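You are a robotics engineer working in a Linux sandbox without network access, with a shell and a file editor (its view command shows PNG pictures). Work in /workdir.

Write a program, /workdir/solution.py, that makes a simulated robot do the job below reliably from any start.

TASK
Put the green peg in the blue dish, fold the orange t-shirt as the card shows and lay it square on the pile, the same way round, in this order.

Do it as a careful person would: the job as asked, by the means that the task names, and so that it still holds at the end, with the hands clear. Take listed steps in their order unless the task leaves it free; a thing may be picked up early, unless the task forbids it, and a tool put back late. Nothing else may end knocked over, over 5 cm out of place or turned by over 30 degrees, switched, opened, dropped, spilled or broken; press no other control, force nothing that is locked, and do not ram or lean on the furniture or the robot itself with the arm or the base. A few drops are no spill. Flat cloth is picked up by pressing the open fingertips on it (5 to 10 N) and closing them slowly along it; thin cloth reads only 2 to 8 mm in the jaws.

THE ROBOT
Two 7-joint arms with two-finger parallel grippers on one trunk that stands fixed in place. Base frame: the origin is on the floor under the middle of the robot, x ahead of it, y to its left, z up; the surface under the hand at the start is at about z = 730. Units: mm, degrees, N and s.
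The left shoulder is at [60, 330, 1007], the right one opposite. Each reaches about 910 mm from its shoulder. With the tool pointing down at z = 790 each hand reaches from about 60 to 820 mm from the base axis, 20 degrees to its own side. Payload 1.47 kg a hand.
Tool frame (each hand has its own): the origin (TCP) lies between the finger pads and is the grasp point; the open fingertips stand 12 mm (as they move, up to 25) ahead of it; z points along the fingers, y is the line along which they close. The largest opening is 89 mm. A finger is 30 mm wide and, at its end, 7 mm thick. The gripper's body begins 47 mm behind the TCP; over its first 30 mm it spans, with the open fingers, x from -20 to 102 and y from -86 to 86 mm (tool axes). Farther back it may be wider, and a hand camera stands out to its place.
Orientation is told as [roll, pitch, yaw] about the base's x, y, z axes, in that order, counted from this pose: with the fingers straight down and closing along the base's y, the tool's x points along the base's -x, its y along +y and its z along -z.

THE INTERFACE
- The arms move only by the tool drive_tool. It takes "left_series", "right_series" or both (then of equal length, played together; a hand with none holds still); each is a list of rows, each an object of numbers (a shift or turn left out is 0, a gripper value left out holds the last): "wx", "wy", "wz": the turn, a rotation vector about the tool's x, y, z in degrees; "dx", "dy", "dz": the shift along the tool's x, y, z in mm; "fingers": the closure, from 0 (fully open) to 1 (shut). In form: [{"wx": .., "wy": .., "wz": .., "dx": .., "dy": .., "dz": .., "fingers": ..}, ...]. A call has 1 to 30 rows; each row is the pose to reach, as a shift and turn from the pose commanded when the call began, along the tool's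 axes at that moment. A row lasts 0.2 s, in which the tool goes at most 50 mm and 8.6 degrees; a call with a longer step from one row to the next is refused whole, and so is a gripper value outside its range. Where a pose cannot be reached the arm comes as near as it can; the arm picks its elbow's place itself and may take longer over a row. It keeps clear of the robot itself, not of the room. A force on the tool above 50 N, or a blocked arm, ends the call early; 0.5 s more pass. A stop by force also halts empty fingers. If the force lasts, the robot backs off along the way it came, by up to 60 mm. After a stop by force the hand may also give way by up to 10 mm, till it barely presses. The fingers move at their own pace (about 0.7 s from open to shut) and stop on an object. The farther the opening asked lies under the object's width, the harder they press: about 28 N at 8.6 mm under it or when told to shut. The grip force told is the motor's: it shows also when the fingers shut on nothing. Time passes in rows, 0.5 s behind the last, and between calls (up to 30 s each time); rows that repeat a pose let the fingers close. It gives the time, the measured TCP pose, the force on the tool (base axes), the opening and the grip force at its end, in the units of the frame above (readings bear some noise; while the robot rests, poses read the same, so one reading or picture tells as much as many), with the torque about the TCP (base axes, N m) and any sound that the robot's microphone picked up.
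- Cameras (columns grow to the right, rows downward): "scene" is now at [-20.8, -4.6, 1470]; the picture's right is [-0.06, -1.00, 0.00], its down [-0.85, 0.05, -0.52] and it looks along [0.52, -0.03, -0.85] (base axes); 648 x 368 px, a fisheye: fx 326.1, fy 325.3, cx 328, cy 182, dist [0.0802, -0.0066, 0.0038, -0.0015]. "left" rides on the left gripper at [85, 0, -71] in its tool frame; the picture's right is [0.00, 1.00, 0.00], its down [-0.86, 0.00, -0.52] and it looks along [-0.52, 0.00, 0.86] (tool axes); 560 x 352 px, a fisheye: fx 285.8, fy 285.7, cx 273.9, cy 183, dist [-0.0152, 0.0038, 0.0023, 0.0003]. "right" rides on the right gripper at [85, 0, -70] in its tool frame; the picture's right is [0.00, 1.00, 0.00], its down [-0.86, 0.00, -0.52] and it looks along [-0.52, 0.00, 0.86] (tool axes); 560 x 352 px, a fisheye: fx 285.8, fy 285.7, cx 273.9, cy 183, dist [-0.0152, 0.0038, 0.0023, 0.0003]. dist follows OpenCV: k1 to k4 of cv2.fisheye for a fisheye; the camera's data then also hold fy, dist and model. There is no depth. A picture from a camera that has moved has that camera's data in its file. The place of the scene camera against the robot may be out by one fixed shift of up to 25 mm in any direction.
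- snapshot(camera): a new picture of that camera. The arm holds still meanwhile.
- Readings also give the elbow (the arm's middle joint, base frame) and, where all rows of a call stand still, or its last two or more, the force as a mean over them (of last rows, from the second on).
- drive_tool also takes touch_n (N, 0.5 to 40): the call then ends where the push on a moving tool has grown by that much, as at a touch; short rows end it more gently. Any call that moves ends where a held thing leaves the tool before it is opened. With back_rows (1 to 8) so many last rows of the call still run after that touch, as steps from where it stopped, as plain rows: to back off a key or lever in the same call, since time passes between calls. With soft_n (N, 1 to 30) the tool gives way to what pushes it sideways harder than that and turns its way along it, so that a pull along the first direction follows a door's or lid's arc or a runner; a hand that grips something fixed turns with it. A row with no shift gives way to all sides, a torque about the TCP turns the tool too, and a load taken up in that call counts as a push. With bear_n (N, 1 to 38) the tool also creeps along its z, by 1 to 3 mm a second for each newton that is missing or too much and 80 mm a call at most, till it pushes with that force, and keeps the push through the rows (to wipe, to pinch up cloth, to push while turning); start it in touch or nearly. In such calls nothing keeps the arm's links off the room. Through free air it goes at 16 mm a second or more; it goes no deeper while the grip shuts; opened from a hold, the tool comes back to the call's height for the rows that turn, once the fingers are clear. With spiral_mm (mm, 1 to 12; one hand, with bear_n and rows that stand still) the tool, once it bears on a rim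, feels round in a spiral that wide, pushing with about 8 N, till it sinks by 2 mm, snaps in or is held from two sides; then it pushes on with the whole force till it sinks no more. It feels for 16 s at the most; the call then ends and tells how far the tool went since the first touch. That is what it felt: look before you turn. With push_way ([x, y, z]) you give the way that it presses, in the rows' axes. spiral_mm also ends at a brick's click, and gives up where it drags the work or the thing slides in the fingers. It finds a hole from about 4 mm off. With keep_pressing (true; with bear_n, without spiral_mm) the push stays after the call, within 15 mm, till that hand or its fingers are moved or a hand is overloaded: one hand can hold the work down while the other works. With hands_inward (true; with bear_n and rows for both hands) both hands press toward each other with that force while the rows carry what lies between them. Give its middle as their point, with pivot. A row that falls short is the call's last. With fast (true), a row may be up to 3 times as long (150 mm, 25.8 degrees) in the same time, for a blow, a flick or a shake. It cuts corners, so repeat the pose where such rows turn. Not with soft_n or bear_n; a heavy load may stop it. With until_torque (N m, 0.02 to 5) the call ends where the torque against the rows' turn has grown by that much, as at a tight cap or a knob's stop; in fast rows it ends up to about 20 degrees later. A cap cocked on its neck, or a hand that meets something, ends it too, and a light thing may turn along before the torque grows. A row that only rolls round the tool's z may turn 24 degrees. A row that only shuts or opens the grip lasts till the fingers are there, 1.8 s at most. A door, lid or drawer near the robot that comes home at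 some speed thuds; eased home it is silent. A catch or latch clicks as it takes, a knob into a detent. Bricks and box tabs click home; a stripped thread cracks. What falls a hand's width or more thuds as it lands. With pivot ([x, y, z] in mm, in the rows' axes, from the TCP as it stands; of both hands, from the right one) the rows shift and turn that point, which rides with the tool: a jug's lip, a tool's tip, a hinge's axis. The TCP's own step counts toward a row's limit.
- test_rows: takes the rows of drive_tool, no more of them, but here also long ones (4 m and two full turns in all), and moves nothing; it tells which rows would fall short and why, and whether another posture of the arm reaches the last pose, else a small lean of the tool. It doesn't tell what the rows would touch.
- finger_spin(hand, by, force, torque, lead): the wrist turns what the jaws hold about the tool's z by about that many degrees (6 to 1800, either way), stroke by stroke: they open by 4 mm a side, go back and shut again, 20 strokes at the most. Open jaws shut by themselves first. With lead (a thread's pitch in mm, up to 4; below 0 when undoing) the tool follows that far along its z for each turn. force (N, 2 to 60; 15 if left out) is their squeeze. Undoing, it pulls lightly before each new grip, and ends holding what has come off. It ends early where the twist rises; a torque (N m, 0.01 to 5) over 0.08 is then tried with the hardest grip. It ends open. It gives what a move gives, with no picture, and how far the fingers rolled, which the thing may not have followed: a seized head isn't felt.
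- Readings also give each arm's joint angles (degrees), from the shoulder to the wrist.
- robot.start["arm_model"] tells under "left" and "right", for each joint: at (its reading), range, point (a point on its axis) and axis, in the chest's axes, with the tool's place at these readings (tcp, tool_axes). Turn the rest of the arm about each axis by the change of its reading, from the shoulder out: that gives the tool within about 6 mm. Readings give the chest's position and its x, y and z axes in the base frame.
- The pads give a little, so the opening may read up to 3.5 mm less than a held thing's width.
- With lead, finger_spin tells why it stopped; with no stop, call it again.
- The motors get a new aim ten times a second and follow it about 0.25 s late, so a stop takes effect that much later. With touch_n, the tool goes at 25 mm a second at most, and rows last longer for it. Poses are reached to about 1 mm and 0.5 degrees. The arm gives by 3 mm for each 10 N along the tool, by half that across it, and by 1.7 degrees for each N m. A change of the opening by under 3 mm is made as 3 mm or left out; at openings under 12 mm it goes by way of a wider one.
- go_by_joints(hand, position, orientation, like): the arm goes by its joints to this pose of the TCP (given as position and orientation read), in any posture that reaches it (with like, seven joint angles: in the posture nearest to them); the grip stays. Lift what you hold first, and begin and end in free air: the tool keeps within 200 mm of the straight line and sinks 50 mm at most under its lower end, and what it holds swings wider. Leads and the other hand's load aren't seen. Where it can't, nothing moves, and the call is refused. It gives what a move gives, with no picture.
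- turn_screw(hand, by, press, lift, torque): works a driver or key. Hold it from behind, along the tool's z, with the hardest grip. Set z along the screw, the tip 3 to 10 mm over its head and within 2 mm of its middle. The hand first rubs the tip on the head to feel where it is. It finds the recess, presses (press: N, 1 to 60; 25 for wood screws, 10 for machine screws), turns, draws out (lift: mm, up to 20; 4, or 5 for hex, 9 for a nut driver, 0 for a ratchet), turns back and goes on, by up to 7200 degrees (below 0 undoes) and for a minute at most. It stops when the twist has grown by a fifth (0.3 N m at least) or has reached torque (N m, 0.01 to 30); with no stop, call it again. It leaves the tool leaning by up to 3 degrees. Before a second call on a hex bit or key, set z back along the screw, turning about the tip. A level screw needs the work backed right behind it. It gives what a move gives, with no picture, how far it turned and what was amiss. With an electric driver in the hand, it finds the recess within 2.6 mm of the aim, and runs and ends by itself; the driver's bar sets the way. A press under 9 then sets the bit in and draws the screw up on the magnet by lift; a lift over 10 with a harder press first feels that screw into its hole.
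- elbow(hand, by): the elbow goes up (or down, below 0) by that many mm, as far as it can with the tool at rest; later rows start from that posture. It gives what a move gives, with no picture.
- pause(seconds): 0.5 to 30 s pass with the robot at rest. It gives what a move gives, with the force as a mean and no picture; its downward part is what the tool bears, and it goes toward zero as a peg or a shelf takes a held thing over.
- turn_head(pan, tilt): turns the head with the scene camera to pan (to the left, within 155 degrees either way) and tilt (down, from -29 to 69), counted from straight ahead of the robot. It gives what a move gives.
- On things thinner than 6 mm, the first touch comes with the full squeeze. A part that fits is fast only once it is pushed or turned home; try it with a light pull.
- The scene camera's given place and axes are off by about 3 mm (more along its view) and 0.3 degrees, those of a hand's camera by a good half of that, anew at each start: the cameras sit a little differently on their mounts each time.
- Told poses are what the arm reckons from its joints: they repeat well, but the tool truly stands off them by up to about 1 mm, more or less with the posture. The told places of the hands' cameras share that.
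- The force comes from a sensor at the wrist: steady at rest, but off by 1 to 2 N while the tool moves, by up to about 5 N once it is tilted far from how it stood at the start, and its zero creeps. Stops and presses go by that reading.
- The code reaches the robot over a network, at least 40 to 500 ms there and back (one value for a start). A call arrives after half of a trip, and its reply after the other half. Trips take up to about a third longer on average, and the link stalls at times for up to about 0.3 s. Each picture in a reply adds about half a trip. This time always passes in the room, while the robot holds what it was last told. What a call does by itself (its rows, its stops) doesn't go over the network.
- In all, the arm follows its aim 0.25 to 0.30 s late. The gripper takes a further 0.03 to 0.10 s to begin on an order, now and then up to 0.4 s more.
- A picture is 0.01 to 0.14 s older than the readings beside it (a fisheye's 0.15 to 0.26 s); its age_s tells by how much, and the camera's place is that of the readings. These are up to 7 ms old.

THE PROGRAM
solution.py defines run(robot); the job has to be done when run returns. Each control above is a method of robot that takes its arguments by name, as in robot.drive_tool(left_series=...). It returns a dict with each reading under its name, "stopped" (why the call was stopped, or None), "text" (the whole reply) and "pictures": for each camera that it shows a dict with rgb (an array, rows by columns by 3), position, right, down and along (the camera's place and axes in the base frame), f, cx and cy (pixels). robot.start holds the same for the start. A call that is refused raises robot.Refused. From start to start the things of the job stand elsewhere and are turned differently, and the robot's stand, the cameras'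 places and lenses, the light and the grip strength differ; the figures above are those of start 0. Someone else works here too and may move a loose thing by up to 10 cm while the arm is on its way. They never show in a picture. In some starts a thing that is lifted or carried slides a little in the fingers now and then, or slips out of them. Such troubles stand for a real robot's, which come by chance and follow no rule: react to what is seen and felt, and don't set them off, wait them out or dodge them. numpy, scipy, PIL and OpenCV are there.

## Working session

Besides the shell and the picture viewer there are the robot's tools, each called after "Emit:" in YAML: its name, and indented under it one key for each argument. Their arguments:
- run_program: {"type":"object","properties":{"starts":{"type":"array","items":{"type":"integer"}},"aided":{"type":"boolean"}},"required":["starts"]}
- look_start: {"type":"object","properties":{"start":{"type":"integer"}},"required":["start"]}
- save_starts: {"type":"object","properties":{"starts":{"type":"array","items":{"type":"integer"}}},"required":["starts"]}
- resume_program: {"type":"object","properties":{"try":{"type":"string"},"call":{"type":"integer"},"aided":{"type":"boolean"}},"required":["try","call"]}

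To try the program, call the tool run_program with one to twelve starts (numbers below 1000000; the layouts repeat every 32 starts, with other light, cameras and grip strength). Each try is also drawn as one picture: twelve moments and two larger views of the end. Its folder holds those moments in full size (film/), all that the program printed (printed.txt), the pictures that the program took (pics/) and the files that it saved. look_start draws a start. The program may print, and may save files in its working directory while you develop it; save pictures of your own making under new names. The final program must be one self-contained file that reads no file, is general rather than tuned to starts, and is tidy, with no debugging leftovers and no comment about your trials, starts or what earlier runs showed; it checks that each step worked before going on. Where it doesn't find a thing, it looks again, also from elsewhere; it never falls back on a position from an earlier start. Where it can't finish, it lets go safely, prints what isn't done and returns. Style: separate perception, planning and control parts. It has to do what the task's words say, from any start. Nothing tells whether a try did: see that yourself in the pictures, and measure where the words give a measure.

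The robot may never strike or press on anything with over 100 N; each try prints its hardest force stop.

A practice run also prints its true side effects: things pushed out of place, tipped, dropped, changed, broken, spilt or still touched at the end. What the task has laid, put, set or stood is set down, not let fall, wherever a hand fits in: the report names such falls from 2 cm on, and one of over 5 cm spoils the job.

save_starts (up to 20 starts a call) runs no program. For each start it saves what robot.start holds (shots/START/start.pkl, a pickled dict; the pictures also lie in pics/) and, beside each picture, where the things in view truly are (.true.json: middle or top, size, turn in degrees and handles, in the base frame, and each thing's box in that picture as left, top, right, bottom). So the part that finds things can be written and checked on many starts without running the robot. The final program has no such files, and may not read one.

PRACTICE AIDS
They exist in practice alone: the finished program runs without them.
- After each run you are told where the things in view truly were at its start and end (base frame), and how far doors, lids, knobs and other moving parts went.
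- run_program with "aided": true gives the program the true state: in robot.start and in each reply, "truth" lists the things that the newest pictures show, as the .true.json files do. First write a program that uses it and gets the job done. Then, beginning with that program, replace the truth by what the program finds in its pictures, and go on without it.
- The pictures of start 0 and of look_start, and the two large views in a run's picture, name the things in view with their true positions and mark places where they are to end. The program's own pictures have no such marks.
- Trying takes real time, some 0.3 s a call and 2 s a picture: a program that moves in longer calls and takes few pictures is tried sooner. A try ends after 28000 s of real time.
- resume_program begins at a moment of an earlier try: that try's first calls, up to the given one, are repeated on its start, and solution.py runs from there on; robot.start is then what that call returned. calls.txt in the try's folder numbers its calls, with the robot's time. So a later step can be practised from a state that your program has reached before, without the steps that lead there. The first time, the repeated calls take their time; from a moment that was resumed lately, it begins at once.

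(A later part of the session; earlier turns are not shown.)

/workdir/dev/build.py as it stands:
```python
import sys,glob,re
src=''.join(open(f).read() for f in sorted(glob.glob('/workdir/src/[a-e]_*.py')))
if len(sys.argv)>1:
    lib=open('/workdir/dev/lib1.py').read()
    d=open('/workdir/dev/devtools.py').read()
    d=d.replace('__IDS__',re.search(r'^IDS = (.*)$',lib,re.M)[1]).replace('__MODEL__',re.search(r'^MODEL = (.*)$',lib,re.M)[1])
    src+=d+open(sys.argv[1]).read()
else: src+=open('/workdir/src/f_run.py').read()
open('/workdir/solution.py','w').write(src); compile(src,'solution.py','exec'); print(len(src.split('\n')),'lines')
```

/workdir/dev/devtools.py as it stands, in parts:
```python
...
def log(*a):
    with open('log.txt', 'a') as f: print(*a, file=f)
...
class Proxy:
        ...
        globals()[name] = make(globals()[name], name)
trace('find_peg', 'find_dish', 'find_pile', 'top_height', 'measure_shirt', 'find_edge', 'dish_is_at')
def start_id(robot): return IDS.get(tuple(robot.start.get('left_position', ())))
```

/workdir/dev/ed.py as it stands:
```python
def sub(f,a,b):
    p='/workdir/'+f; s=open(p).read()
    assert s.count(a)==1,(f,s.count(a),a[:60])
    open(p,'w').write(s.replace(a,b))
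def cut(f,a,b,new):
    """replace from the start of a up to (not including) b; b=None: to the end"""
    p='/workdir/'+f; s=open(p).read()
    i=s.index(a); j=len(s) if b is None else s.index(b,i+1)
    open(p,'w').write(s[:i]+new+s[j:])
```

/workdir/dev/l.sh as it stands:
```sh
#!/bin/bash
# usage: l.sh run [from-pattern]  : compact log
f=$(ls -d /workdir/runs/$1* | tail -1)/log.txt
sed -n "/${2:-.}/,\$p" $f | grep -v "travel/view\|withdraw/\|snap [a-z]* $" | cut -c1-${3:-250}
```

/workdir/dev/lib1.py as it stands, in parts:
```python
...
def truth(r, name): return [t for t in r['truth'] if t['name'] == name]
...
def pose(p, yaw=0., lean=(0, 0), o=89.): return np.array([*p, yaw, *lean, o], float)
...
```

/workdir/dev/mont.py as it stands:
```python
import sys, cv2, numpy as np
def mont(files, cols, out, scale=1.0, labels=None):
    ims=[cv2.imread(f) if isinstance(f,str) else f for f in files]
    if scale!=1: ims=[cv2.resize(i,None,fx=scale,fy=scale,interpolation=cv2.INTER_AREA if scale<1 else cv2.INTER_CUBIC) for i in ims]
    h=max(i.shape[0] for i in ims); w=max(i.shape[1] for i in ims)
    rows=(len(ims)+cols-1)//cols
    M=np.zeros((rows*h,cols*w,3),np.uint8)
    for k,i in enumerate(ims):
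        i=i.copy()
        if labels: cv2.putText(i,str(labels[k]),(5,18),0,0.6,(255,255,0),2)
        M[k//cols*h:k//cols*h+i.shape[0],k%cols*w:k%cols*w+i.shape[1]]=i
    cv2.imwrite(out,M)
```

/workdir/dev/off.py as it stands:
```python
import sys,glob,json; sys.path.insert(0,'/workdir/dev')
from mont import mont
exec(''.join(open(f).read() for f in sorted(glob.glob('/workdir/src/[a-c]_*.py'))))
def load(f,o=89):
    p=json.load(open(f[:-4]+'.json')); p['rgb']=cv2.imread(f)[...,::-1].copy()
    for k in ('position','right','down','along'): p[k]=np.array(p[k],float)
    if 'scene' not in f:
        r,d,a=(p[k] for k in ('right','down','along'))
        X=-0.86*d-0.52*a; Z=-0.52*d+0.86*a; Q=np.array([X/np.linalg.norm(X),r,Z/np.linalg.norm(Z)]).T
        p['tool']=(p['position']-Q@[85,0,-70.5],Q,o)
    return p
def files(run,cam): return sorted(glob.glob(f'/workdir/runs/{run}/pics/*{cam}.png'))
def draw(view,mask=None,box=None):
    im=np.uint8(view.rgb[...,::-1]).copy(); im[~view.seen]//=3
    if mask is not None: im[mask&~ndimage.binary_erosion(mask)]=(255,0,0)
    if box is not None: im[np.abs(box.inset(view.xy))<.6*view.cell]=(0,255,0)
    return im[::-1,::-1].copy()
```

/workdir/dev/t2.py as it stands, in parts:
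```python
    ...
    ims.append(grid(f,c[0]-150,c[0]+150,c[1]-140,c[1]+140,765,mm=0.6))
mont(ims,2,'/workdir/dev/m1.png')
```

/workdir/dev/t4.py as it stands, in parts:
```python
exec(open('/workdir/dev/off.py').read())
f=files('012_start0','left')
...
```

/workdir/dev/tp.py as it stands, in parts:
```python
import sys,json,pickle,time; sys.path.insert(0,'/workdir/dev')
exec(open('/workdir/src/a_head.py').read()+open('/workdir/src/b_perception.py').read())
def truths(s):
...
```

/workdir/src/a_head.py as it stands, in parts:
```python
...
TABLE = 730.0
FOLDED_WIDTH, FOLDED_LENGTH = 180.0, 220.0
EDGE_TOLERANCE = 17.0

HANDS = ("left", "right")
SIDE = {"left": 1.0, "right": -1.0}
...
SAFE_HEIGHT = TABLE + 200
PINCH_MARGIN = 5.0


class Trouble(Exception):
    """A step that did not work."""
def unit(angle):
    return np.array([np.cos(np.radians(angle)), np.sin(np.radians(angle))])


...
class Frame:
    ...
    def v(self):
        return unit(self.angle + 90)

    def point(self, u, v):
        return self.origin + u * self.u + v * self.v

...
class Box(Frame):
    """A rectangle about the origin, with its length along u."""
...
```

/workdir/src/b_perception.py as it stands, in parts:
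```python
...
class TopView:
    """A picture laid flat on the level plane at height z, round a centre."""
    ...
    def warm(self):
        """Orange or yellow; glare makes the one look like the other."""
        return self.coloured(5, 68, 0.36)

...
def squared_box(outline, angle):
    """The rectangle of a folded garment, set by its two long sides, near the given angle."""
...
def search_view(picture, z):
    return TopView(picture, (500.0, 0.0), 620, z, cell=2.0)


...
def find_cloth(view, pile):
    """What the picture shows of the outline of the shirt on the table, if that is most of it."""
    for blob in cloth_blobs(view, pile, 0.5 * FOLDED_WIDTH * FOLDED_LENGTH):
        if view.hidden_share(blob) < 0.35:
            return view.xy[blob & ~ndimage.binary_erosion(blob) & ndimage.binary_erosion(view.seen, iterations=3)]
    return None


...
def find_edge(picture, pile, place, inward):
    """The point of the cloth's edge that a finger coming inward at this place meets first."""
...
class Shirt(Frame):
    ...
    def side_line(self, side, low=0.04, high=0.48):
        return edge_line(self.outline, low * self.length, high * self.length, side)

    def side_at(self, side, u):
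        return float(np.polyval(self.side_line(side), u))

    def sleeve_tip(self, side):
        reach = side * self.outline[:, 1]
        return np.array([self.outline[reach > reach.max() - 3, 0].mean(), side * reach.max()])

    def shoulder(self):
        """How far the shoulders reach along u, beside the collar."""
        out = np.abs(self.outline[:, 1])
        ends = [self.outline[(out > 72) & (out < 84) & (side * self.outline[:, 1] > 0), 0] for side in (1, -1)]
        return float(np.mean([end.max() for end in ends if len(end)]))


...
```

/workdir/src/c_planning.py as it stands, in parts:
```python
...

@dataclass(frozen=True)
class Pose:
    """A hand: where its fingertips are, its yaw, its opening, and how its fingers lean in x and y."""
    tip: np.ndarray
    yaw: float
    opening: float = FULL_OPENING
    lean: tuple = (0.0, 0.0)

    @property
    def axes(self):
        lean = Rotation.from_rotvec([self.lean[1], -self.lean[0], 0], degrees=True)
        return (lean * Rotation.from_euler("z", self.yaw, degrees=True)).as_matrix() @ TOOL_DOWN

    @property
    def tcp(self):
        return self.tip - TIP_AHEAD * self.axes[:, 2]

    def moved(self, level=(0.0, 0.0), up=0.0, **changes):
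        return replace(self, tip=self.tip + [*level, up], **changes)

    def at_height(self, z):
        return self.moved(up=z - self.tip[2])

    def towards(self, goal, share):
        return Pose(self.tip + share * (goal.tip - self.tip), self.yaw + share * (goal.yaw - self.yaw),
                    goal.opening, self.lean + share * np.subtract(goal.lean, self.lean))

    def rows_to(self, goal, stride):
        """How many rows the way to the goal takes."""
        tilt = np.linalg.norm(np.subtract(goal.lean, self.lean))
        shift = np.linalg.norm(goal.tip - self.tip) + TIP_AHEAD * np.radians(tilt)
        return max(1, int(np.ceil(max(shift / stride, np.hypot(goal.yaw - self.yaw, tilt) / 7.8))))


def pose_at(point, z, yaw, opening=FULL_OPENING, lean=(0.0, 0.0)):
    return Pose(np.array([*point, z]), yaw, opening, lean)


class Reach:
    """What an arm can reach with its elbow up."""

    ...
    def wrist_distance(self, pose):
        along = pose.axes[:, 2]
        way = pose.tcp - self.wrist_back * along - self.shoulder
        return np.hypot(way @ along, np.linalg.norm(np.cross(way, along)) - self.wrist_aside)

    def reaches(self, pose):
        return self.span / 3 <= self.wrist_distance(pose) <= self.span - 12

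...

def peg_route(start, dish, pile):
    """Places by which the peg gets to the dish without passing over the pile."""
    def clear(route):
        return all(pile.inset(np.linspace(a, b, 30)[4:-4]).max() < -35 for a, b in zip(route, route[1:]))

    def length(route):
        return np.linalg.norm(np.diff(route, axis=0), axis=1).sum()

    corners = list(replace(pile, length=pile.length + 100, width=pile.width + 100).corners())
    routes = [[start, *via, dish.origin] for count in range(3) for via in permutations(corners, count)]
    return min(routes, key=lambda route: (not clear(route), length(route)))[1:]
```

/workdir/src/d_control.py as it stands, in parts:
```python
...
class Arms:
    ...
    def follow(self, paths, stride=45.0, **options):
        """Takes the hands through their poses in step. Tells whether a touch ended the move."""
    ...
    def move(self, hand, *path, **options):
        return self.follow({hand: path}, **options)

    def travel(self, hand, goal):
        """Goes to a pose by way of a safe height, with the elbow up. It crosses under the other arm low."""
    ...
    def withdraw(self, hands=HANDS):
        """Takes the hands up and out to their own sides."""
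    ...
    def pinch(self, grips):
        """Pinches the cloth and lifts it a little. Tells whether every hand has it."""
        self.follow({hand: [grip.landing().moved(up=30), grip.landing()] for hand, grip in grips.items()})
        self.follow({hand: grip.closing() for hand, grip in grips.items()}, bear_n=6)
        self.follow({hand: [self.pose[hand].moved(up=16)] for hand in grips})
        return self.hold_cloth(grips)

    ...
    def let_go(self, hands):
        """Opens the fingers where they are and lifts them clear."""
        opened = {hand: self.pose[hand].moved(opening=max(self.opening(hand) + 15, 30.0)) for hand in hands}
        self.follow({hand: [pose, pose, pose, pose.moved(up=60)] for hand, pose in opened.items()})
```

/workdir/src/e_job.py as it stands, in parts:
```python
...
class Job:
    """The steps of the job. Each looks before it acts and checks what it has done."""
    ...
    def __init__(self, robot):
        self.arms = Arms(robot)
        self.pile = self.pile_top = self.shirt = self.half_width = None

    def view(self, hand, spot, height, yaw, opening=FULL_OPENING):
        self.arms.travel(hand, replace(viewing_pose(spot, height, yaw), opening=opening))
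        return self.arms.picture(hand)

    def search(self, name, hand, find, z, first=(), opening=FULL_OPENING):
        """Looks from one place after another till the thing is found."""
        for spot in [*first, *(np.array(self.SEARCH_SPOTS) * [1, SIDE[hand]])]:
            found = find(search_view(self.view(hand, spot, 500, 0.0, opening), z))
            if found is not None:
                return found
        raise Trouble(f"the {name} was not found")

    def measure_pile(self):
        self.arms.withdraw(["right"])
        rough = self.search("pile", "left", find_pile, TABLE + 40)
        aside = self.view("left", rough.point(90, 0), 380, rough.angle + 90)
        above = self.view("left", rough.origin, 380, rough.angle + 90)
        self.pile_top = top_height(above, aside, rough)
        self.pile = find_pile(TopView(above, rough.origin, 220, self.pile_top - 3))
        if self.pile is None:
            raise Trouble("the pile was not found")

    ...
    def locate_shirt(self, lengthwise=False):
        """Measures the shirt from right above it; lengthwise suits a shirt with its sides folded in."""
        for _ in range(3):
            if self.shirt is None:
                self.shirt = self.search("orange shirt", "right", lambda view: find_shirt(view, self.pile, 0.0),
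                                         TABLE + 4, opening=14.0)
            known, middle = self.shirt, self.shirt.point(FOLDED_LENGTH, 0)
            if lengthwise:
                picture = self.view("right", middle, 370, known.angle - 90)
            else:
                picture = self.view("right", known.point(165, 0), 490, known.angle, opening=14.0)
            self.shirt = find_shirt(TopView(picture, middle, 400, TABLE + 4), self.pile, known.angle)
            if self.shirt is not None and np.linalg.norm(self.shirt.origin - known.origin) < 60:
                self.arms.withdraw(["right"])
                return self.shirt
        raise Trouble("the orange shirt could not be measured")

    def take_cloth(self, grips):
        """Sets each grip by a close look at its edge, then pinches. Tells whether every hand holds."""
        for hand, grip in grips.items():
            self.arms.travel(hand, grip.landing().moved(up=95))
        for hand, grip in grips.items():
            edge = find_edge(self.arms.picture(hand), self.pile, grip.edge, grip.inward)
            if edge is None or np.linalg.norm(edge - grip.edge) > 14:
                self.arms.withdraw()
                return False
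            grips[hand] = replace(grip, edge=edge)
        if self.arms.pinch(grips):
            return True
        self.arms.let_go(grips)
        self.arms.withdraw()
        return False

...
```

```bash
cd /workdir && bash dev/l.sh 013 . 330 | grep -v "^[0-9]* travel/b" | sed 's/ w=[0-9]*//; s/ F\[[-0-9,]*\] o[0-9.]* g[0-9]*//g; s/\/attempt//; s/\/<lambda>//'
```

```text
2 travel/a* t=6.6 | R [269.3,-244.9,929.7] ln[7,0] J[23,-61,2,164,-1,70,114]
3 travel/a t=8.3 | R [269.7,-245.2,835.2] ln[7,0] J[23,-55,2,178,-2,50,116]
4 a t=9.8 | R [270.0,-244.9,759.5] ln[7,0] J[44,-35,-35,181,-46,30,143]
5 a t=10.9 | R [286.7,-244.9,760.2] ln[7,0] J[45,-30,-36,178,-45,27,141]
6 travel/a* t=18.5 | L [270.4,-100.2,929.8] ln[7,0] J[54,0,13,120,-8,58,161]
7 travel/a t=20.2 | L [270.3,-116.7,834.7] ln[7,0] J[54,11,13,124,-13,44,167]
8 a t=21.4 | L [269.8,-117.0,760.1] ln[7,0] J[56,20,11,126,-19,34,172]
10 a t=25.9 | L [660.3,-118.3,771.8] ln[6,-5] J[34,66,6,45,-6,61,129] | R [676.7,-245.2,769.6] ln[0,0] J[37,48,-39,86,34,58,78]
== pile 383 289 1
16 b t=42.2 | L [516.7,352.3,949.8] ln[10,0] J[28,-12,-29,129,-7,51,94] | R [518.9,227.9,949.7] ln[12,2] J[46,50,16,46,-21,77,148]
17 b t=45.0 | L [301.9,353.3,809.5] ln[0,0] J[16,-38,-26,171,-22,46,101] | R [304.2,223.3,809.9] ln[0,0] J[48,36,23,92,-16,55,165]
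18 b t=46.0 | L [277.4,351.3,830.0] ln[0,0] J[13,-50,-23,173,-22,56,102] | R [280.3,221.5,829.0] ln[0,0] J[49,33,24,94,-15,57,167]
== pile 513 279 22
25 b t=65.2 | L [614.4,387.7,950.1] ln[9,4] J[19,10,-25,108,2,54,105] | R [661.0,270.0,947.6] ln[28,22] J[42,57,8,46,-16,41,121]
26 b t=67.5 | L [414.4,307.5,810.3] ln[0,0] J[23,-9,-19,151,-5,38,119] | R [464.7,190.6,812.0] ln[1,0] J[43,45,13,74,-11,62,126]
27 b t=68.7 | L [392.2,297.9,830.4] ln[0,0] J[26,-17,-21,154,-9,43,124] | R [439.5,180.3,830.2] ln[0,0] J[43,39,14,81,-10,61,127]
== pile 380 141 16
34 b t=85.5 | L [492.2,239.0,950.5] ln[10,3] J[32,-13,-17,131,-11,53,128] | R [527.7,117.2,949.8] ln[10,3] J[32,28,18,81,-15,63,127]
35 b t=87.6 | L [285.2,179.6,810.0] ln[0,0] J[42,-27,-9,166,-6,41,144] | R [320.5,57.2,809.7] ln[0,0] J[34,11,23,128,-6,42,135]
36 b t=88.8 | L [261.3,173.2,829.8] ln[0,0] J[43,-35,-6,168,-5,47,148] | R [296.0,50.7,829.6] ln[0,0] J[34,6,24,131,-3,44,134]
== pile 449 189 28
43 b t=107.0 | L [537.6,306.4,948.9] ln[9,4] J[33,-6,-27,124,-10,54,129] | R [598.0,195.7,951.0] ln[13,9] J[40,50,12,48,-14,68,112]
44 b t=109.8 | L [348.7,208.1,809.5] ln[0,0] J[39,-18,-17,159,-9,38,148] | R [408.9,95.1,810.9] ln[0,0] J[34,25,18,108,-10,49,119]
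45 b t=111.6 | L [326.8,196.0,829.4] ln[0,0] J[40,-24,-14,160,-8,44,151] | R [386.7,83.4,830.2] ln[0,0] J[34,19,19,112,-8,49,119]
== pile 465 264 -15
52 b t=129.5 | L [613.4,288.5,950.0] ln[10,-3] J[26,8,-23,109,7,53,74] | R [579.5,166.6,952.7] ln[13,0] J[41,49,14,47,-21,78,158]
53 b t=132.5 | L [404.6,346.7,809.6] ln[0,0] J[25,-12,-28,152,-9,38,79] | R [371.0,223.5,807.8] ln[0,0] J[47,41,18,82,-14,59,174]
54 b t=133.7 | L [380.3,354.0,829.9] ln[0,0] J[22,-21,-27,156,-14,44,81] | R [346.8,230.2,830.9] ln[0,0] J[49,38,19,83,-14,60,175]
```

```bash
cd /workdir && cp -r src dev/src_v1 && cat > dev/e1.py <<'E'
import sys; sys.path.insert(0,'/workdir/dev')
from ed import *
C='src/c_planning.py'
sub(C,"return self.span / 3 <= self.wrist_distance(pose) <= self.span - 12","return self.span / 5.5 <= self.wrist_distance(pose) <= self.span - 12")
cut(C,'@dataclass(frozen=True)\nclass Grip','def peg_route','''@dataclass(frozen=True)
class Grip:
    """A pinch on an edge of the cloth. One finger stays on the cloth and the other scoops the edge up.

    The scoop is how much lower that finger stands; depth is the way from the edge to its crease.
    """
    edge: np.ndarray
    inward: float
    yaw: float
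    opening: float
    scoop: float
    depth: float = 0.0

    @property
    def inset(self):
        """How far inside the edge the cloth will leave the fingertips."""
        return self.opening - PINCH_MARGIN

    def landing(self):
        way = unit(self.inward)
        return pose_at(self.edge + (self.inset - self.opening / 2) * way, TABLE + 2 + self.scoop, self.yaw,
                       self.opening, np.degrees(self.scoop / (self.opening + 7)) * way)

    def closing(self):
        """The hand shifts a row ahead of the fingers, which start late."""
        openings = [self.opening] * 2 + list(np.arange(self.opening, 11.9, -5)) + [0.0, 0.0]
        return [self.landing().moved((self.opening - max(ahead, 3)) / 2 * unit(self.inward), opening=opening)
                for opening, ahead in zip(openings, openings[1:] + [0.0])]


def side_grips(shirt, side, flat):
    """The hand on that side takes the sleeve's tip and the other one the corner of the hem.

    The depths come from the flat shirt, less the cloth that the round of the crease takes up.
    """
    near, far = HANDS[::int(side)]
    inward = shirt.angle + np.degrees(np.arctan(shirt.side_line(side)[0])) - 90 * side
    sleeve = (flat.sleeve_tip(1)[1] - flat.sleeve_tip(-1)[1] - STRIP_WIDTH) / 2
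    body = flat.side_at(1, 100) - STRIP_WIDTH / 2
    return {near: Grip(shirt.point(*shirt.sleeve_tip(side)), inward, shirt.angle + 180 * side, 32.0, 1.5, sleeve - 11),
            far: Grip(shirt.point(22, shirt.side_at(side, 22)), inward, shirt.angle, 32.0, 1.5, body - 4)}


def hem_grips(strip):
    return {hand: Grip(strip.point(0, side * HAND_SPREAD), strip.angle, strip.angle + 270 * side, 37.0, 5.0,
                       strip.shoulder() / 2 - 1) for hand, side in SIDE.items()}


def turning_grip(packet):
    return {"right": Grip(packet.point(-packet.length / 2, 0), packet.angle, packet.angle - 270, 37.0, 6.0)}


def carrying_grips(packet):
    return {hand: Grip(packet.point(packet.length / 2, side * HAND_SPREAD), packet.angle + 180,
                       packet.angle + 270 * side, 37.0, 6.0) for hand, side in SIDE.items()}


def fold_path(start, grip, end_height, end_lean):
    """The arc that turns the held cloth over its crease."""
    way, radius = unit(grip.inward), grip.depth - grip.inset
    path = []
    for share in np.arange(2, 15) / 14:
        angle = np.pi * share
        z = TABLE + 3 + 0.85 * radius * np.sin(angle) + (end_height - 3) * min(1.0, 3 * share)
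        lean = -end_lean * np.clip((share - 0.3) / 0.6, 0, 1) * way
        path.append(pose_at(start.tip[:2] + radius * (1 - np.cos(angle)) * way, z, start.yaw, 0.0, lean))
    return path


def wiping_path(start, away):
    """Opens the fingers a little and wipes a thin edge flat while leaving it."""
    return [start.moved(out * away, up, opening=18.0)
            for out, up in ((0, 0), (0, 0), (12, 0), (26, 2), (36, 14), (36, 50))]


def leaving_path(start, away):
    """Frees the thick edge of the folded shirt and rises over it, so that the shirt isn't drawn along."""
    return [start.moved(out * away, up, opening=32.0)
            for out, up in ((0, 0), (5, 0), (10, 0), (12, 8), (24, 18), (34, 30), (34, 60))]


def turning_path(start, packet):
    """Draws the folded shirt round on the table like a trailer, till its fold points away from the robot."""
    drawbar, course = 150.0, packet.angle + 180
    axle = start.tip[:2] + (start.tip[0] - 330 - drawbar) * unit(course)
    path = []
    for bearing in np.linspace(course, 360, 19):
        lean = min(20.0, 5 + bearing - course) * unit(bearing + 180)
        path.append(pose_at(axle + drawbar * unit(bearing), start.tip[2], bearing - 450, 0.0, lean))
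        axle = axle + 4 * unit(bearing) * (bearing < 270)
    return path


def lifting_path(start, grip, height):
    """Raises the fold over the far end of the shirt, which hardly slides until it hangs."""
    rise = height - start.tip[2]
    return [start.moved(130 * (1 - np.cos(angle)) * unit(grip.inward),
                        rise * np.sin(angle) * (0.6 + 0.4 * np.sin(angle)), lean=(0.0, 0.0))
            for angle in np.radians(np.arange(10, 91, 10))]


def over_pile(pile, hand, u, z):
    """A carrying hand's pose; the right wrist is at its limit when the pile is turned far clockwise."""
    yaw = max(pile.angle, -10.0) - 270 if hand == "right" else pile.angle + 270
    lean = np.interp(u, (-80, 20), (5, 15)) * pile.u
    return pose_at(pile.point(u, SIDE[hand] * HAND_SPREAD), z, yaw, 0.0, lean)


def laying_path(pile, top, hand, hanging, end):
    """Lowers the shirt's free end behind the pile, then draws the shirt over the pile's far edge."""
    behind = pile.length / 2 + 28
    return [over_pile(pile, hand, u, top + z) for u, z in
            ((behind, hanging - 15), (behind - 50, hanging - 40), (20, 105), (end + 35, 34), (end, 26))]


''')
sub('src/a_head.py',"EDGE_TOLERANCE = 17.0\n","EDGE_TOLERANCE = 17.0\nSTRIP_WIDTH = FOLDED_WIDTH + 4\n")
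sub('src/a_head.py',"PINCH_MARGIN = 5.0\n","PINCH_MARGIN = 5.0\nHAND_SPREAD = 64.0\n")
J='src/e_job.py'
sub(J,"self.pile = self.pile_top = self.shirt = self.half_width = None","self.pile = self.pile_top = self.shirt = self.flat = self.packet = None")
cut(J,'    def take_cloth',None,'''    def locate_packet(self):
        """Measures the folded shirt on the table, from where it is expected to be."""
        for _ in range(3):
            known = self.packet
            picture = self.view("right", known.origin, 330, known.angle - 90)
            outline = find_cloth(TopView(picture, known.origin, 300, TABLE + 16), self.pile)
            if outline is not None:
                self.packet = squared_box(outline, known.angle)
                if np.linalg.norm(self.packet.origin - known.origin) < 50:
                    return self.packet
        raise Trouble("the folded shirt could not be measured")

    def aim(self, grips):
        """Sets each grip by a close look at its edge. Tells whether the edges are where they were seen."""
        self.arms.withdraw()
        for hand, grip in grips.items():
            self.arms.travel(hand, grip.landing().moved(up=95))
        for hand, grip in grips.items():
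            edge = find_edge(self.arms.picture(hand), self.pile, grip.edge, grip.inward)
            if edge is None or np.linalg.norm(edge - grip.edge) > 14:
                return False
            grips[hand] = replace(grip, edge=edge)
        return True

    def take(self, part, locate, plan):
        """Looks, plans the grips and pinches till every hand holds the cloth."""
        for _ in range(3):
            grips = plan(locate())
            if self.aim(grips):
                if self.arms.pinch(grips):
                    return grips
                self.arms.let_go(grips)
            self.arms.withdraw()
        raise Trouble(f"the {part} could not be gripped")

    def turn_over(self, grips, end_height, end_lean):
        arms = self.arms
        arms.follow({hand: fold_path(arms.pose[hand], grip, end_height, end_lean) for hand, grip in grips.items()},
                    stride=48)
        arms.follow({hand: wiping_path(arms.pose[hand], unit(grip.inward)) for hand, grip in grips.items()})
        arms.withdraw()

    def room_for_left_hand(self, shirt):
        """How far the shirt has to go to the left for the left hand to reach its right hem corner."""
        landing = side_grips(shirt, -1, shirt)["left"].landing()
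        return next(shift for shift in np.arange(0.0, 200.0, 2.0)
                    if self.arms.reach["left"].reaches(landing.moved(shift * shirt.v)))

    def fold_left_side(self):
        grips = self.take("left side", self.locate_shirt, lambda shirt: side_grips(shirt, 1, shirt))
        self.flat = self.shirt
        shift = self.room_for_left_hand(self.flat)
        if shift > 0:
            lifts = {"left": 45.0, "right": 15.0}
            self.arms.follow({hand: [self.arms.pose[hand].moved(shift * self.flat.v, lift)]
                              for hand, lift in lifts.items()}, stride=16)
            grips = {hand: replace(grip, depth=grip.depth - lifts[hand] / 5) for hand, grip in grips.items()}
        self.turn_over(grips, 16, 12)

    def fold_right_side(self):
        grips = self.take("right side", self.locate_shirt, lambda shirt: side_grips(shirt, -1, self.flat))
        self.turn_over(grips, 19, 12)

    def fold_in_half(self):
        grips = self.take("hem", lambda: self.locate_shirt(lengthwise=True), hem_grips)
        self.turn_over(grips, 24, 0)
        self.packet = Box(self.shirt.point(1.5 * FOLDED_LENGTH, 0), self.shirt.angle, FOLDED_LENGTH, FOLDED_WIDTH)

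    def turn_round(self):
        arms = self.arms
        self.take("fold", self.locate_packet, turning_grip)
        arms.move("right", *turning_path(arms.pose["right"], self.packet), stride=28)
        self.packet = replace(self.packet, origin=arms.pose["right"].tip[:2] - [80, 0], angle=0.0)
        arms.move("right", *leaving_path(arms.pose["right"], self.packet.u))

    def lay_on_pile(self):
        arms = self.arms
        grips = self.take("fold", self.locate_packet, carrying_grips)
        hanging = self.packet.length - grips["left"].inset
        height = self.pile_top + hanging + 35
        arms.follow({hand: lifting_path(arms.pose[hand], grip, height) for hand, grip in grips.items()}, stride=30)
        arms.follow({hand: [over_pile(self.pile, hand, self.pile.length / 2 + 28, height)] for hand in HANDS}, stride=28)
        end = self.packet.length / 2 - hanging
        arms.follow({hand: laying_path(self.pile, self.pile_top, hand, hanging, end) for hand in HANDS}, stride=18)
        arms.follow({hand: leaving_path(arms.pose[hand], -self.pile.u) for hand in HANDS})
        arms.withdraw()
''')
sub(J,'''< 60:
                self.arms.withdraw(["right"])
                return self.shirt''','''< 60:
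                return self.shirt''')
sub('dev/devtools.py',"'find_edge', 'dish_is_at')","'find_edge', 'dish_is_at', 'squared_box')")
E
python3 dev/e1.py && cat > dev/x1.py <<'E'
def run(robot):
    P = Proxy(robot); job = Job(P); P.watch = ('turn_over', 'fold_left_side', 'lay_on_pile')
    log({k: (v.get('centre') or v.get('top'), v.get('yaw')) for k, v in P.truth.items() if 'teal' not in k})
    try:
        for step in (job.measure_pile, job.put_peg_in_dish, job.fold_left_side, job.fold_right_side, job.fold_in_half, job.turn_round, job.lay_on_pile):
            log('=====', step.__name__); step()
        job.view('left', job.pile.origin, 380, job.pile.angle + 90)
        job.arms.travel('left', pose_at(job.pile.point(0, 250), 850, 270 + job.pile.angle, lean=-40 * job.pile.v)); P.snapshot(camera='left')
    except (Trouble, robot.Refused) as e:
        log('TROUBLE', e); print('TROUBLE', e)
E
python3 dev/build.py dev/x1.py
```

```text
914 lines
```

Emit:
run_program:
  starts: [0,7,15]
  aided: true

```text
start 0: the program ran to its end; ended at 257 s after 132 calls; force stops 0; side effects: kid tee is still touched; picture: runs/014_start0/film.png
truly, at the start (base frame, mm): green peg middle [325.0, -17.0, 738.0], turned 17.0 degrees; kid dish top [727.0, 125.0, 735.0], turned -90.0 degrees; orange t-shirt middle [536.0, -215.0, 732.0], its own corners (two of the hem, then the upper outer ends) [[304.0, -382.0, 732.0], [305.0, -49.0, 732.0], [651.0, 37.0, 733.0], [651.0, -468.0, 733.0]], the middle of its top edge [739.0, -215.0, 732.0], 100% lying open; folded t-shirt middle [465.0, 165.0, 761.0], turned -95.0 degrees; folded t-shirt middle [463.0, 153.0, 740.0], turned -97.0 degrees; teal mailer right inner wall middle [406.0, 327.0, 731.0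], turned to -0.0 degrees (shut 90.0, open 0.0); teal mailer right wall top middle [406.0, 359.0, 731.0], turned to -0.0 degrees (shut 90.0, open 0.0); teal mailer right outer wall middle [406.0, 392.0, 731.0], turned to -0.0 degrees (shut 90.0, open 0.0)
truly, at the end (base frame, mm): green peg middle [729.0, 124.0, 743.0], turned 89.0 degrees; kid dish top [727.0, 125.0, 735.0], turned -90.0 degrees; orange t-shirt middle [524.0, -224.0, 742.0], its own corners (two of the hem, then the upper outer ends) [[478.0, -98.0, 732.0], [408.0, -163.0, 733.0], [546.0, -199.0, 744.0], [491.0, -238.0, 747.0]], the middle of its top edge [467.0, -144.0, 732.0], 28% lying open; folding card middle [862.0, -300.0, 845.0], turned -91.0 degrees; teal mailer right outer wall middle [406.0, 392.0, 731.0], turned to -0.0 degrees (shut 90.0, open 0.0); teal mailer right wall top middle [406.0, 359.0, 731.0], turned to -0.0 degrees (shut 90.0, open 0.0); teal mailer right inner wall middle [406.0, 327.0, 731.0], turned to -0.0 degrees (shut 90.0, open 0.0); teal mailer right back ear middle [486.0, 402.0, 731.0], turned to 0.0 degrees (shut 90.0, open 0.0); teal mailer right front ear middle [327.0, 403.0, 731.0], turned to -0.0 degrees (shut 90.0, open 0.0); teal mailer middle [406.0, 505.0, 731.0], turned -90.0 degrees; teal mailer back wall middle [487.0, 505.0, 731.0], turned to -0.0 degrees (shut 90.0, open 0.0); teal mailer right lid wing middle [567.0, 411.0, 731.0], turned to 0.0 degrees (shut 90.0, open 0.0); teal mailer front wall middle [325.0, 505.0, 731.0], turned to 0.0 degrees (shut 90.0, open 0.0); folded t-shirt middle [465.0, 165.0, 761.0], turned -95.0 degrees; teal mailer lid middle [567.0, 505.0, 731.0], turned to -0.0 degrees (shut 90.0, open 0.0); folded t-shirt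 middle [463.0, 153.0, 740.0], turned -97.0 degrees
truly, parts that move: teal mailer right inner wall turns from 90 (shut) to 0 (open) degrees: -0 at the start, -0 to -0 on the way, -0 at the end; teal mailer right wall top turns from 90 (shut) to 0 (open) degrees: -0 at the start, -0 to -0 on the way, -0 at the end; teal mailer right outer wall turns from 90 (shut) to 0 (open) degrees: -0 at the start, -0 to -0 on the way, -0 at the end; teal mailer right lid wing turns from 90 (shut) to 0 (open) degrees: 0 at the start, 0 to 0 on the way, 0 at the end; teal mailer right back ear turns from 90 (shut) to 0 (open) degrees: 0 at the start, 0 to 0 on the way, 0 at the end; teal mailer lid turns from 90 (shut) to 0 (open) degrees: -0 at the start, -0 to -0 on the way, -0 at the end; teal mailer right front ear turns from 90 (shut) to 0 (open) degrees: -0 at the start, -0 to -0 on the way, -0 at the end; teal mailer back wall turns from 90 (shut) to 0 (open) degrees: -0 at the start, -0 to -0 on the way, -0 at the end
TROUBLE a move was cut short: out of reach

start 7: the program ran to its end; ended at 330 s after 162 calls; force stops 0; side effects: none; picture: runs/014_start7/film.png
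truly, at the start (base frame, mm): green peg middle [403.0, -17.0, 738.0], turned 1.0 degrees; kid dish top [677.0, 75.0, 735.0], turned -90.0 degrees; orange t-shirt middle [486.0, -265.0, 732.0], its own corners (two of the hem, then the upper outer ends) [[255.0, -432.0, 732.0], [255.0, -99.0, 732.0], [601.0, -13.0, 733.0], [601.0, -517.0, 733.0]], the middle of its top edge [689.0, -265.0, 732.0], 100% lying open; folded t-shirt middle [412.0, 143.0, 761.0], turned -101.0 degrees; folded t-shirt middle [409.0, 131.0, 740.0], turned -103.0 degrees; folding card middle [808.0, -358.0, 845.0], turned -89.0 degrees; teal mailer right inner wall middle [356.0, 277.0, 731.0], turned to -0.0 degrees (shut 90.0, open 0.0); teal mailer right wall top middle [356.0, 309.0, 731.0], turned to -0.0 degrees (shut 90.0, open 0.0); blue dish middle [677.0, 75.0, 744.0], turned -90.0 degrees
truly, at the end (base frame, mm): green peg middle [676.0, 73.0, 743.0], turned 90.0 degrees; kid dish top [677.0, 75.0, 735.0], turned -90.0 degrees; orange t-shirt middle [404.0, 134.0, 782.0], its own corners (two of the hem, then the upper outer ends) [[531.0, 191.0, 780.0], [495.0, 42.0, 777.0], [440.0, 174.0, 783.0], [421.0, 86.0, 778.0]], the middle of its top edge [511.0, 104.0, 777.0], 30% lying open; teal mailer back wall middle [437.0, 455.0, 731.0], turned to -0.0 degrees (shut 90.0, open 0.0); teal mailer right back ear middle [436.0, 353.0, 731.0], turned to 0.0 degrees (shut 90.0, open 0.0); teal mailer right lid wing middle [517.0, 362.0, 731.0], turned to 0.0 degrees (shut 90.0, open 0.0); teal mailer lid middle [516.0, 455.0, 731.0], turned to -0.0 degrees (shut 90.0, open 0.0); teal mailer middle [356.0, 455.0, 731.0], turned -90.0 degrees; teal mailer right outer wall middle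 [356.0, 342.0, 731.0], turned to -0.0 degrees (shut 90.0, open 0.0); teal mailer right wall top middle [356.0, 309.0, 731.0], turned to -0.0 degrees (shut 90.0, open 0.0); teal mailer tuck flap middle [592.0, 455.0, 731.0], turned to -0.0 degrees (shut 90.0, open 0.0); teal mailer left back ear middle [436.0, 557.0, 731.0], turned to 0.0 degrees (shut 90.0, open 0.0); teal mailer left lid wing middle [517.0, 548.0, 731.0], turned to 0.0 degrees (shut 90.0, open 0.0); teal mailer right inner wall middle [356.0, 277.0, 731.0], turned to -0.0 degrees (shut 90.0, open 0.0); teal mailer right front ear middle [276.0, 353.0, 731.0], turned to -0.0 degrees (shut 90.0, open 0.0); teal mailer front wall middle [275.0, 455.0, 731.0], turned to 0.0 degrees (shut 90.0, open 0.0)
truly, parts that move: teal mailer right inner wall turns from 90 (shut) to 0 (open) degrees: -0 at the start, -0 to -0 on the way, -0 at the end; teal mailer right wall top turns from 90 (shut) to 0 (open) degrees: -0 at the start, -0 to -0 on the way, -0 at the end; teal mailer right back ear turns from 90 (shut) to 0 (open) degrees: 0 at the start, 0 to 0 on the way, 0 at the end; teal mailer right lid wing turns from 90 (shut) to 0 (open) degrees: 0 at the start, 0 to 0 on the way, 0 at the end; teal mailer right outer wall turns from 90 (shut) to 0 (open) degrees: -0 at the start, -0 to -0 on the way, -0 at the end; teal mailer lid turns from 90 (shut) to 0 (open) degrees: -0 at the start, -0 to -0 on the way, -0 at the end; teal mailer back wall turns from 90 (shut) to 0 (open) degrees: -0 at the start, -0 to -0 on the way, -0 at the end; teal mailer tuck flap turns from 90 (shut) to 0 (open) degrees: -0 at the start, -0 to -0 on the way, -0 at the end

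start 15: the program ran to its end; ended at 332 s after 172 calls; force stops 0; side effects: none; picture: runs/014_start15/film.png
truly, at the start (base frame, mm): green peg middle [446.0, 104.0, 738.0], turned 24.0 degrees; kid dish top [727.0, 225.0, 735.0], turned -90.0 degrees; orange t-shirt middle [536.0, -115.0, 732.0], its own corners (two of the hem, then the upper outer ends) [[304.0, -282.0, 732.0], [305.0, 51.0, 732.0], [651.0, 137.0, 733.0], [651.0, -368.0, 733.0]], the middle of its top edge [739.0, -115.0, 732.0], 100% lying open; folded t-shirt middle [513.0, 279.0, 761.0], turned -68.0 degrees; folded t-shirt middle [515.0, 272.0, 740.0], turned -71.0 degrees; teal mailer right inner wall middle [406.0, 427.0, 731.0], turned to -0.0 degrees (shut 90.0, open 0.0); teal mailer right wall top middle [406.0, 459.0, 731.0], turned to -0.0 degrees (shut 90.0, open 0.0); teal mailer right outer wall middle [406.0, 492.0, 731.0], turned to -0.0 degrees (shut 90.0, open 0.0); teal mailer right front ear middle [327.0, 503.0, 731.0], turned to -0.0 degrees (shut 90.0, open 0.0); teal mailer right back ear middle [486.0, 502.0, 731.0], turned to 0.0 degrees (shut 90.0, open 0.0); blue dish middle [727.0, 225.0, 744.0], turned -90.0 degrees
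truly, at the end (base frame, mm): green peg middle [728.0, 226.0, 743.0], turned 89.0 degrees; kid dish top [727.0, 225.0, 735.0], turned -90.0 degrees; orange t-shirt middle [509.0, 272.0, 784.0], its own corners (two of the hem, then the upper outer ends) [[578.0, 380.0, 781.0], [625.0, 260.0, 778.0], [523.0, 324.0, 790.0], [561.0, 257.0, 785.0]], the middle of its top edge [612.0, 313.0, 774.0], 29% lying open; teal mailer right outer wall middle [406.0, 492.0, 731.0], turned to -0.0 degrees (shut 90.0, open 0.0); teal mailer right wall top middle [406.0, 459.0, 731.0], turned to -0.0 degrees (shut 90.0, open 0.0); teal mailer right back ear middle [486.0, 502.0, 731.0], turned to 0.0 degrees (shut 90.0, open 0.0); teal mailer middle [406.0, 605.0, 731.0], turned -90.0 degrees; teal mailer right front ear middle [327.0, 503.0, 731.0], turned to -0.0 degrees (shut 90.0, open 0.0); teal mailer right inner wall middle [406.0, 427.0, 731.0], turned to -0.0 degrees (shut 90.0, open 0.0); teal mailer back wall middle [487.0, 605.0, 731.0], turned to -0.0 degrees (shut 90.0, open 0.0); teal mailer front wall middle [325.0, 605.0, 731.0], turned to 0.0 degrees (shut 90.0, open 0.0); teal mailer right lid wing middle [567.0, 511.0, 731.0], turned to 0.0 degrees (shut 90.0, open 0.0); teal mailer lid middle [567.0, 605.0, 731.0], turned to -0.0 degrees (shut 90.0, open 0.0); teal mailer left outer wall middle [406.0, 718.0, 731.0], turned to -0.0 degrees (shut 90.0, open 0.0); teal mailer left front ear middle [327.0, 707.0, 731.0], turned to -0.0 degrees (shut 90.0, open 0.0); teal mailer left wall top middle [406.0, 751.0, 731.0], turned to -0.0 degrees (shut 90.0, open 0.0)
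truly, parts that move: teal mailer right inner wall turns from 90 (shut) to 0 (open) degrees: -0 at the start, -0 to -0 on the way, -0 at the end; teal mailer right wall top turns from 90 (shut) to 0 (open) degrees: -0 at the start, -0 to -0 on the way, -0 at the end; teal mailer right outer wall turns from 90 (shut) to 0 (open) degrees: -0 at the start, -0 to -0 on the way, -0 at the end; teal mailer right front ear turns from 90 (shut) to 0 (open) degrees: -0 at the start, -0 to -0 on the way, -0 at the end; teal mailer right back ear turns from 90 (shut) to 0 (open) degrees: 0 at the start, 0 to 0 on the way, 0 at the end; teal mailer right lid wing turns from 90 (shut) to 0 (open) degrees: 0 at the start, 0 to 0 on the way, 0 at the end; teal mailer lid turns from 90 (shut) to 0 (open) degrees: -0 at the start, -0 to -0 on the way, -0 at the end; teal mailer tuck flap turns from 90 (shut) to 0 (open) degrees: -0 at the start, -0 to -0 on the way, -0 at the end
```

```bash
cd /workdir; cat > dev/k.sh <<'E'
#!/bin/bash
# key lines of a run's log
for d in /workdir/runs/$1*; do echo "## $(basename $d)"; sed -n "/${2:-===== fold_left}/,\$p" $d/log.txt | grep "measure_shirt\|squared_box\|TROUBLE\|REFUSED\|reach\|stop${3:+\\|$3}" | sed 's/ w=[0-9]*//; s/   > //; s/measure_shirt //; s/squared_box //' | cut -c1-${4:-200}; done
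E
cat > dev/s.py <<'E'
# stage sheet: one row per run; top views of the survey pictures after each fold and the end views
exec(open('/workdir/dev/off.py').read())
import re,os
rows=[]
for d in sorted(sum([glob.glob('/workdir/runs/'+a+'*') for a in sys.argv[1].split(',')],[])):
    fs=[f for f in sorted(glob.glob(d+'/pics/*.png')) if 'scene' not in f and '/000_' not in f]
    P=[(f,load(f)) for f in fs]
    hi=[(f,p) for f,p in P if 'right' in f and p['position'][2]>1100]
    tiles=[]
    for f,p in hi:
        v=search_view(p,TABLE+8); m=v.warm()&(v.xy[...,1]<p['position'][1]+230)
        if p['position'][2]>1250 and m.sum()*4>135000 and 'all' not in sys.argv: continue
        c=p['position'][:2]+([40,0] if p['position'][2]>1250 else [0,0])
        r=250 if p['position'][2]>1175 else 150
        im=draw(TopView(p,c,r,TABLE+8,cell=r/200))[:400,:400]
        if r==250: im=im[:,40:360] if p['position'][2]>1250 else im[:,100:300]
        else: im=im[:,50:350]
        tiles.append(im)
    tiles=tiles[-int(os.environ.get('N',4)):]
    log=open(d+'/log.txt').read()
    if 'TROUBLE' not in log:
        m=re.search(r"'folded t-shirt': \(\[([-\d.]+), ([-\d.]+), [\d.]+\], ([-\d.]+)\)",log)
        L=[(f,p) for f,p in P if 'left' in f]
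        if m:
            true=Box(np.array([float(m[1]),float(m[2])]),float(m[3])+90,229,189)
            tiles.append(draw(TopView(L[-2][1],true.origin,150,790,cell=.75),None,true)[:400,:400])
        s=cv2.rotate(cv2.imread(L[-1][0]),cv2.ROTATE_180)[90:200,170:390]; tiles.append(np.pad(cv2.resize(s,(440,220),interpolation=cv2.INTER_CUBIC),((0,180),(0,0),(0,0))))
    row=np.hstack(tiles).copy(); cv2.putText(row,os.path.basename(d),(3,16),0,.6,(255,255,0),2); rows.append(row)
W=max(r.shape[1] for r in rows)
im=np.vstack([np.pad(r,((0,0),(0,W-r.shape[1]),(0,0))) for r in rows]); sc=float(os.environ.get('S',1))
cv2.imwrite('/workdir/dev/m1.png',cv2.resize(im,None,fx=sc,fy=sc,interpolation=cv2.INTER_AREA))
E
bash dev/k.sh 014 "===== fold_left" "turn_round t\|turn_round/" 230; python3 dev/s.py 014
```

```text
## 014_start0
Shirt [302.0, -217.0] a0.0 L428 left[165, 165]..[85, -419] right[-165, -165]..[-208, -264] tips[303, 169][334, -259] sh0 
Shirt [301.0, -217.7] a-0.4 L434 left[166, 166]..[209, 246] right[-166, -166]..[-204, -259] tips[335, 259][336, -257] sh0 
Shirt [297.7, -191.8] a0.3 L446 left[134, 137]..[137, 137] right[-134, -137]..[-186, -211] tips[235, 138][335, -228] sh0 
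Shirt [297.7, -157.2] a2.1 L448 left[105, 100]..[100, 94] right[-104, -101]..[-102, -101] tips[95, 104][104, -105] sh436 
Box [644.1, -149.1] a2.3 226x199 
131 turn_round/_run_code t=254.5 | R [496.0,-320.5,749.4] ln[-5,19] F[0,0,0] o4.3 g28 J[9,48,-31,93,-135,-64,121]
132 turn_round/_run_code t=256.6 | R [568.3,-275.7,751.4] ln[-14,13] F[0,0,0] o4.3 g27 J[4,82,-31,24,-138,-93,122] right hand out of reach, approached as far as the arm can: row 7 (row 7: joint 6 at its end (1 is at the shoulder);
TROUBLE a move was cut short: out of reach
## 014_start15
Shirt [734.8, -114.0] an edge of the cloth is not in view 
Shirt [303.9, -114.9] a-0.2 L440 left[165, 166]..[211, 244] right[-165, -166]..[214, 237] tips[333, 260][108, -167] sh217 
Shirt [302.9, -113.5] a-0.1 L435 left[166, 166]..[207, 248] right[-166, -166]..[-208, -246] tips[336, 258][335, -258] sh0 
Shirt [300.9, -148.8] a0.5 L434 left[130, 132]..[131, 130] right[-130, -132]..[-173, -214] tips[179, 132][336, -224] sh0 
Shirt [301.3, -122.3] a1.7 L449 left[104, 100]..[98, 93] right[-103, -100]..[-99, -100] tips[90, 103][96, -103] sh435 
Box [637.7, -114.4] a3.2 222x198 
137 turn_round/_run_code t=256.4 | R [497.3,-289.3,747.8] ln[-6,19] F[0,-1,0] o4.0 g8 J[50,33,-56,125,56,60,-60]
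138 turn_round/_run_code t=260.1 | R [606.1,-145.8,748.6] ln[-20,0] F[0,-1,0] o4.0 g7 J[38,58,-37,68,34,84,-90]
139 turn_round/_run_code t=262.3 | R [639.8,-147.1,807.4] ln[-20,0] F[0,0,0] o32.0 g0 J[30,63,-36,48,34,97,-86]
Box [520.5, -131.3] a-10.6 218x193 
## 014_start7
Shirt [252.0, -265.0] a0.0 L450 left[167, 167]..[214, 253] right[-167, -167]..[-217, -226] tips[336, 259][336, -259] sh434 
Shirt [251.0, -265.5] a-0.1 L438 left[167, 167]..[209, 248] right[-167, -167]..[-208, -251] tips[338, 260][336, -260] sh0 
Shirt [252.3, -212.2] a0.9 L435 left[133, 133]..[132, 132] right[-133, -133]..[-171, -242] tips[195, 133][337, -226] sh212 
Shirt [252.1, -183.4] a1.9 L451 left[104, 99]..[98, 93] right[-104, -99]..[-98, -97] tips[88, 103][85, -103] sh437 
Box [596.8, -173.1] a3.3 224x199 
127 turn_round/_run_code t=255.9 | R [521.7,-335.7,749.5] ln[-9,18] F[-1,0,0] o4.0 g28 J[108,-62,-107,116,-47,63,-2]
128 turn_round/_run_code t=259.3 | R [605.7,-202.5,749.1] ln[-20,0] F[0,0,0] o4.0 g28 J[153,-73,-111,73,-54,92,-51]
129 turn_round/_run_code t=262.1 | R [639.5,-201.4,809.7] ln[-20,0] F[0,0,0] o32.0 g0 J[162,-72,-110,55,-52,102,-57]
Box [524.0, -191.7] a-7.2 223x199 
```

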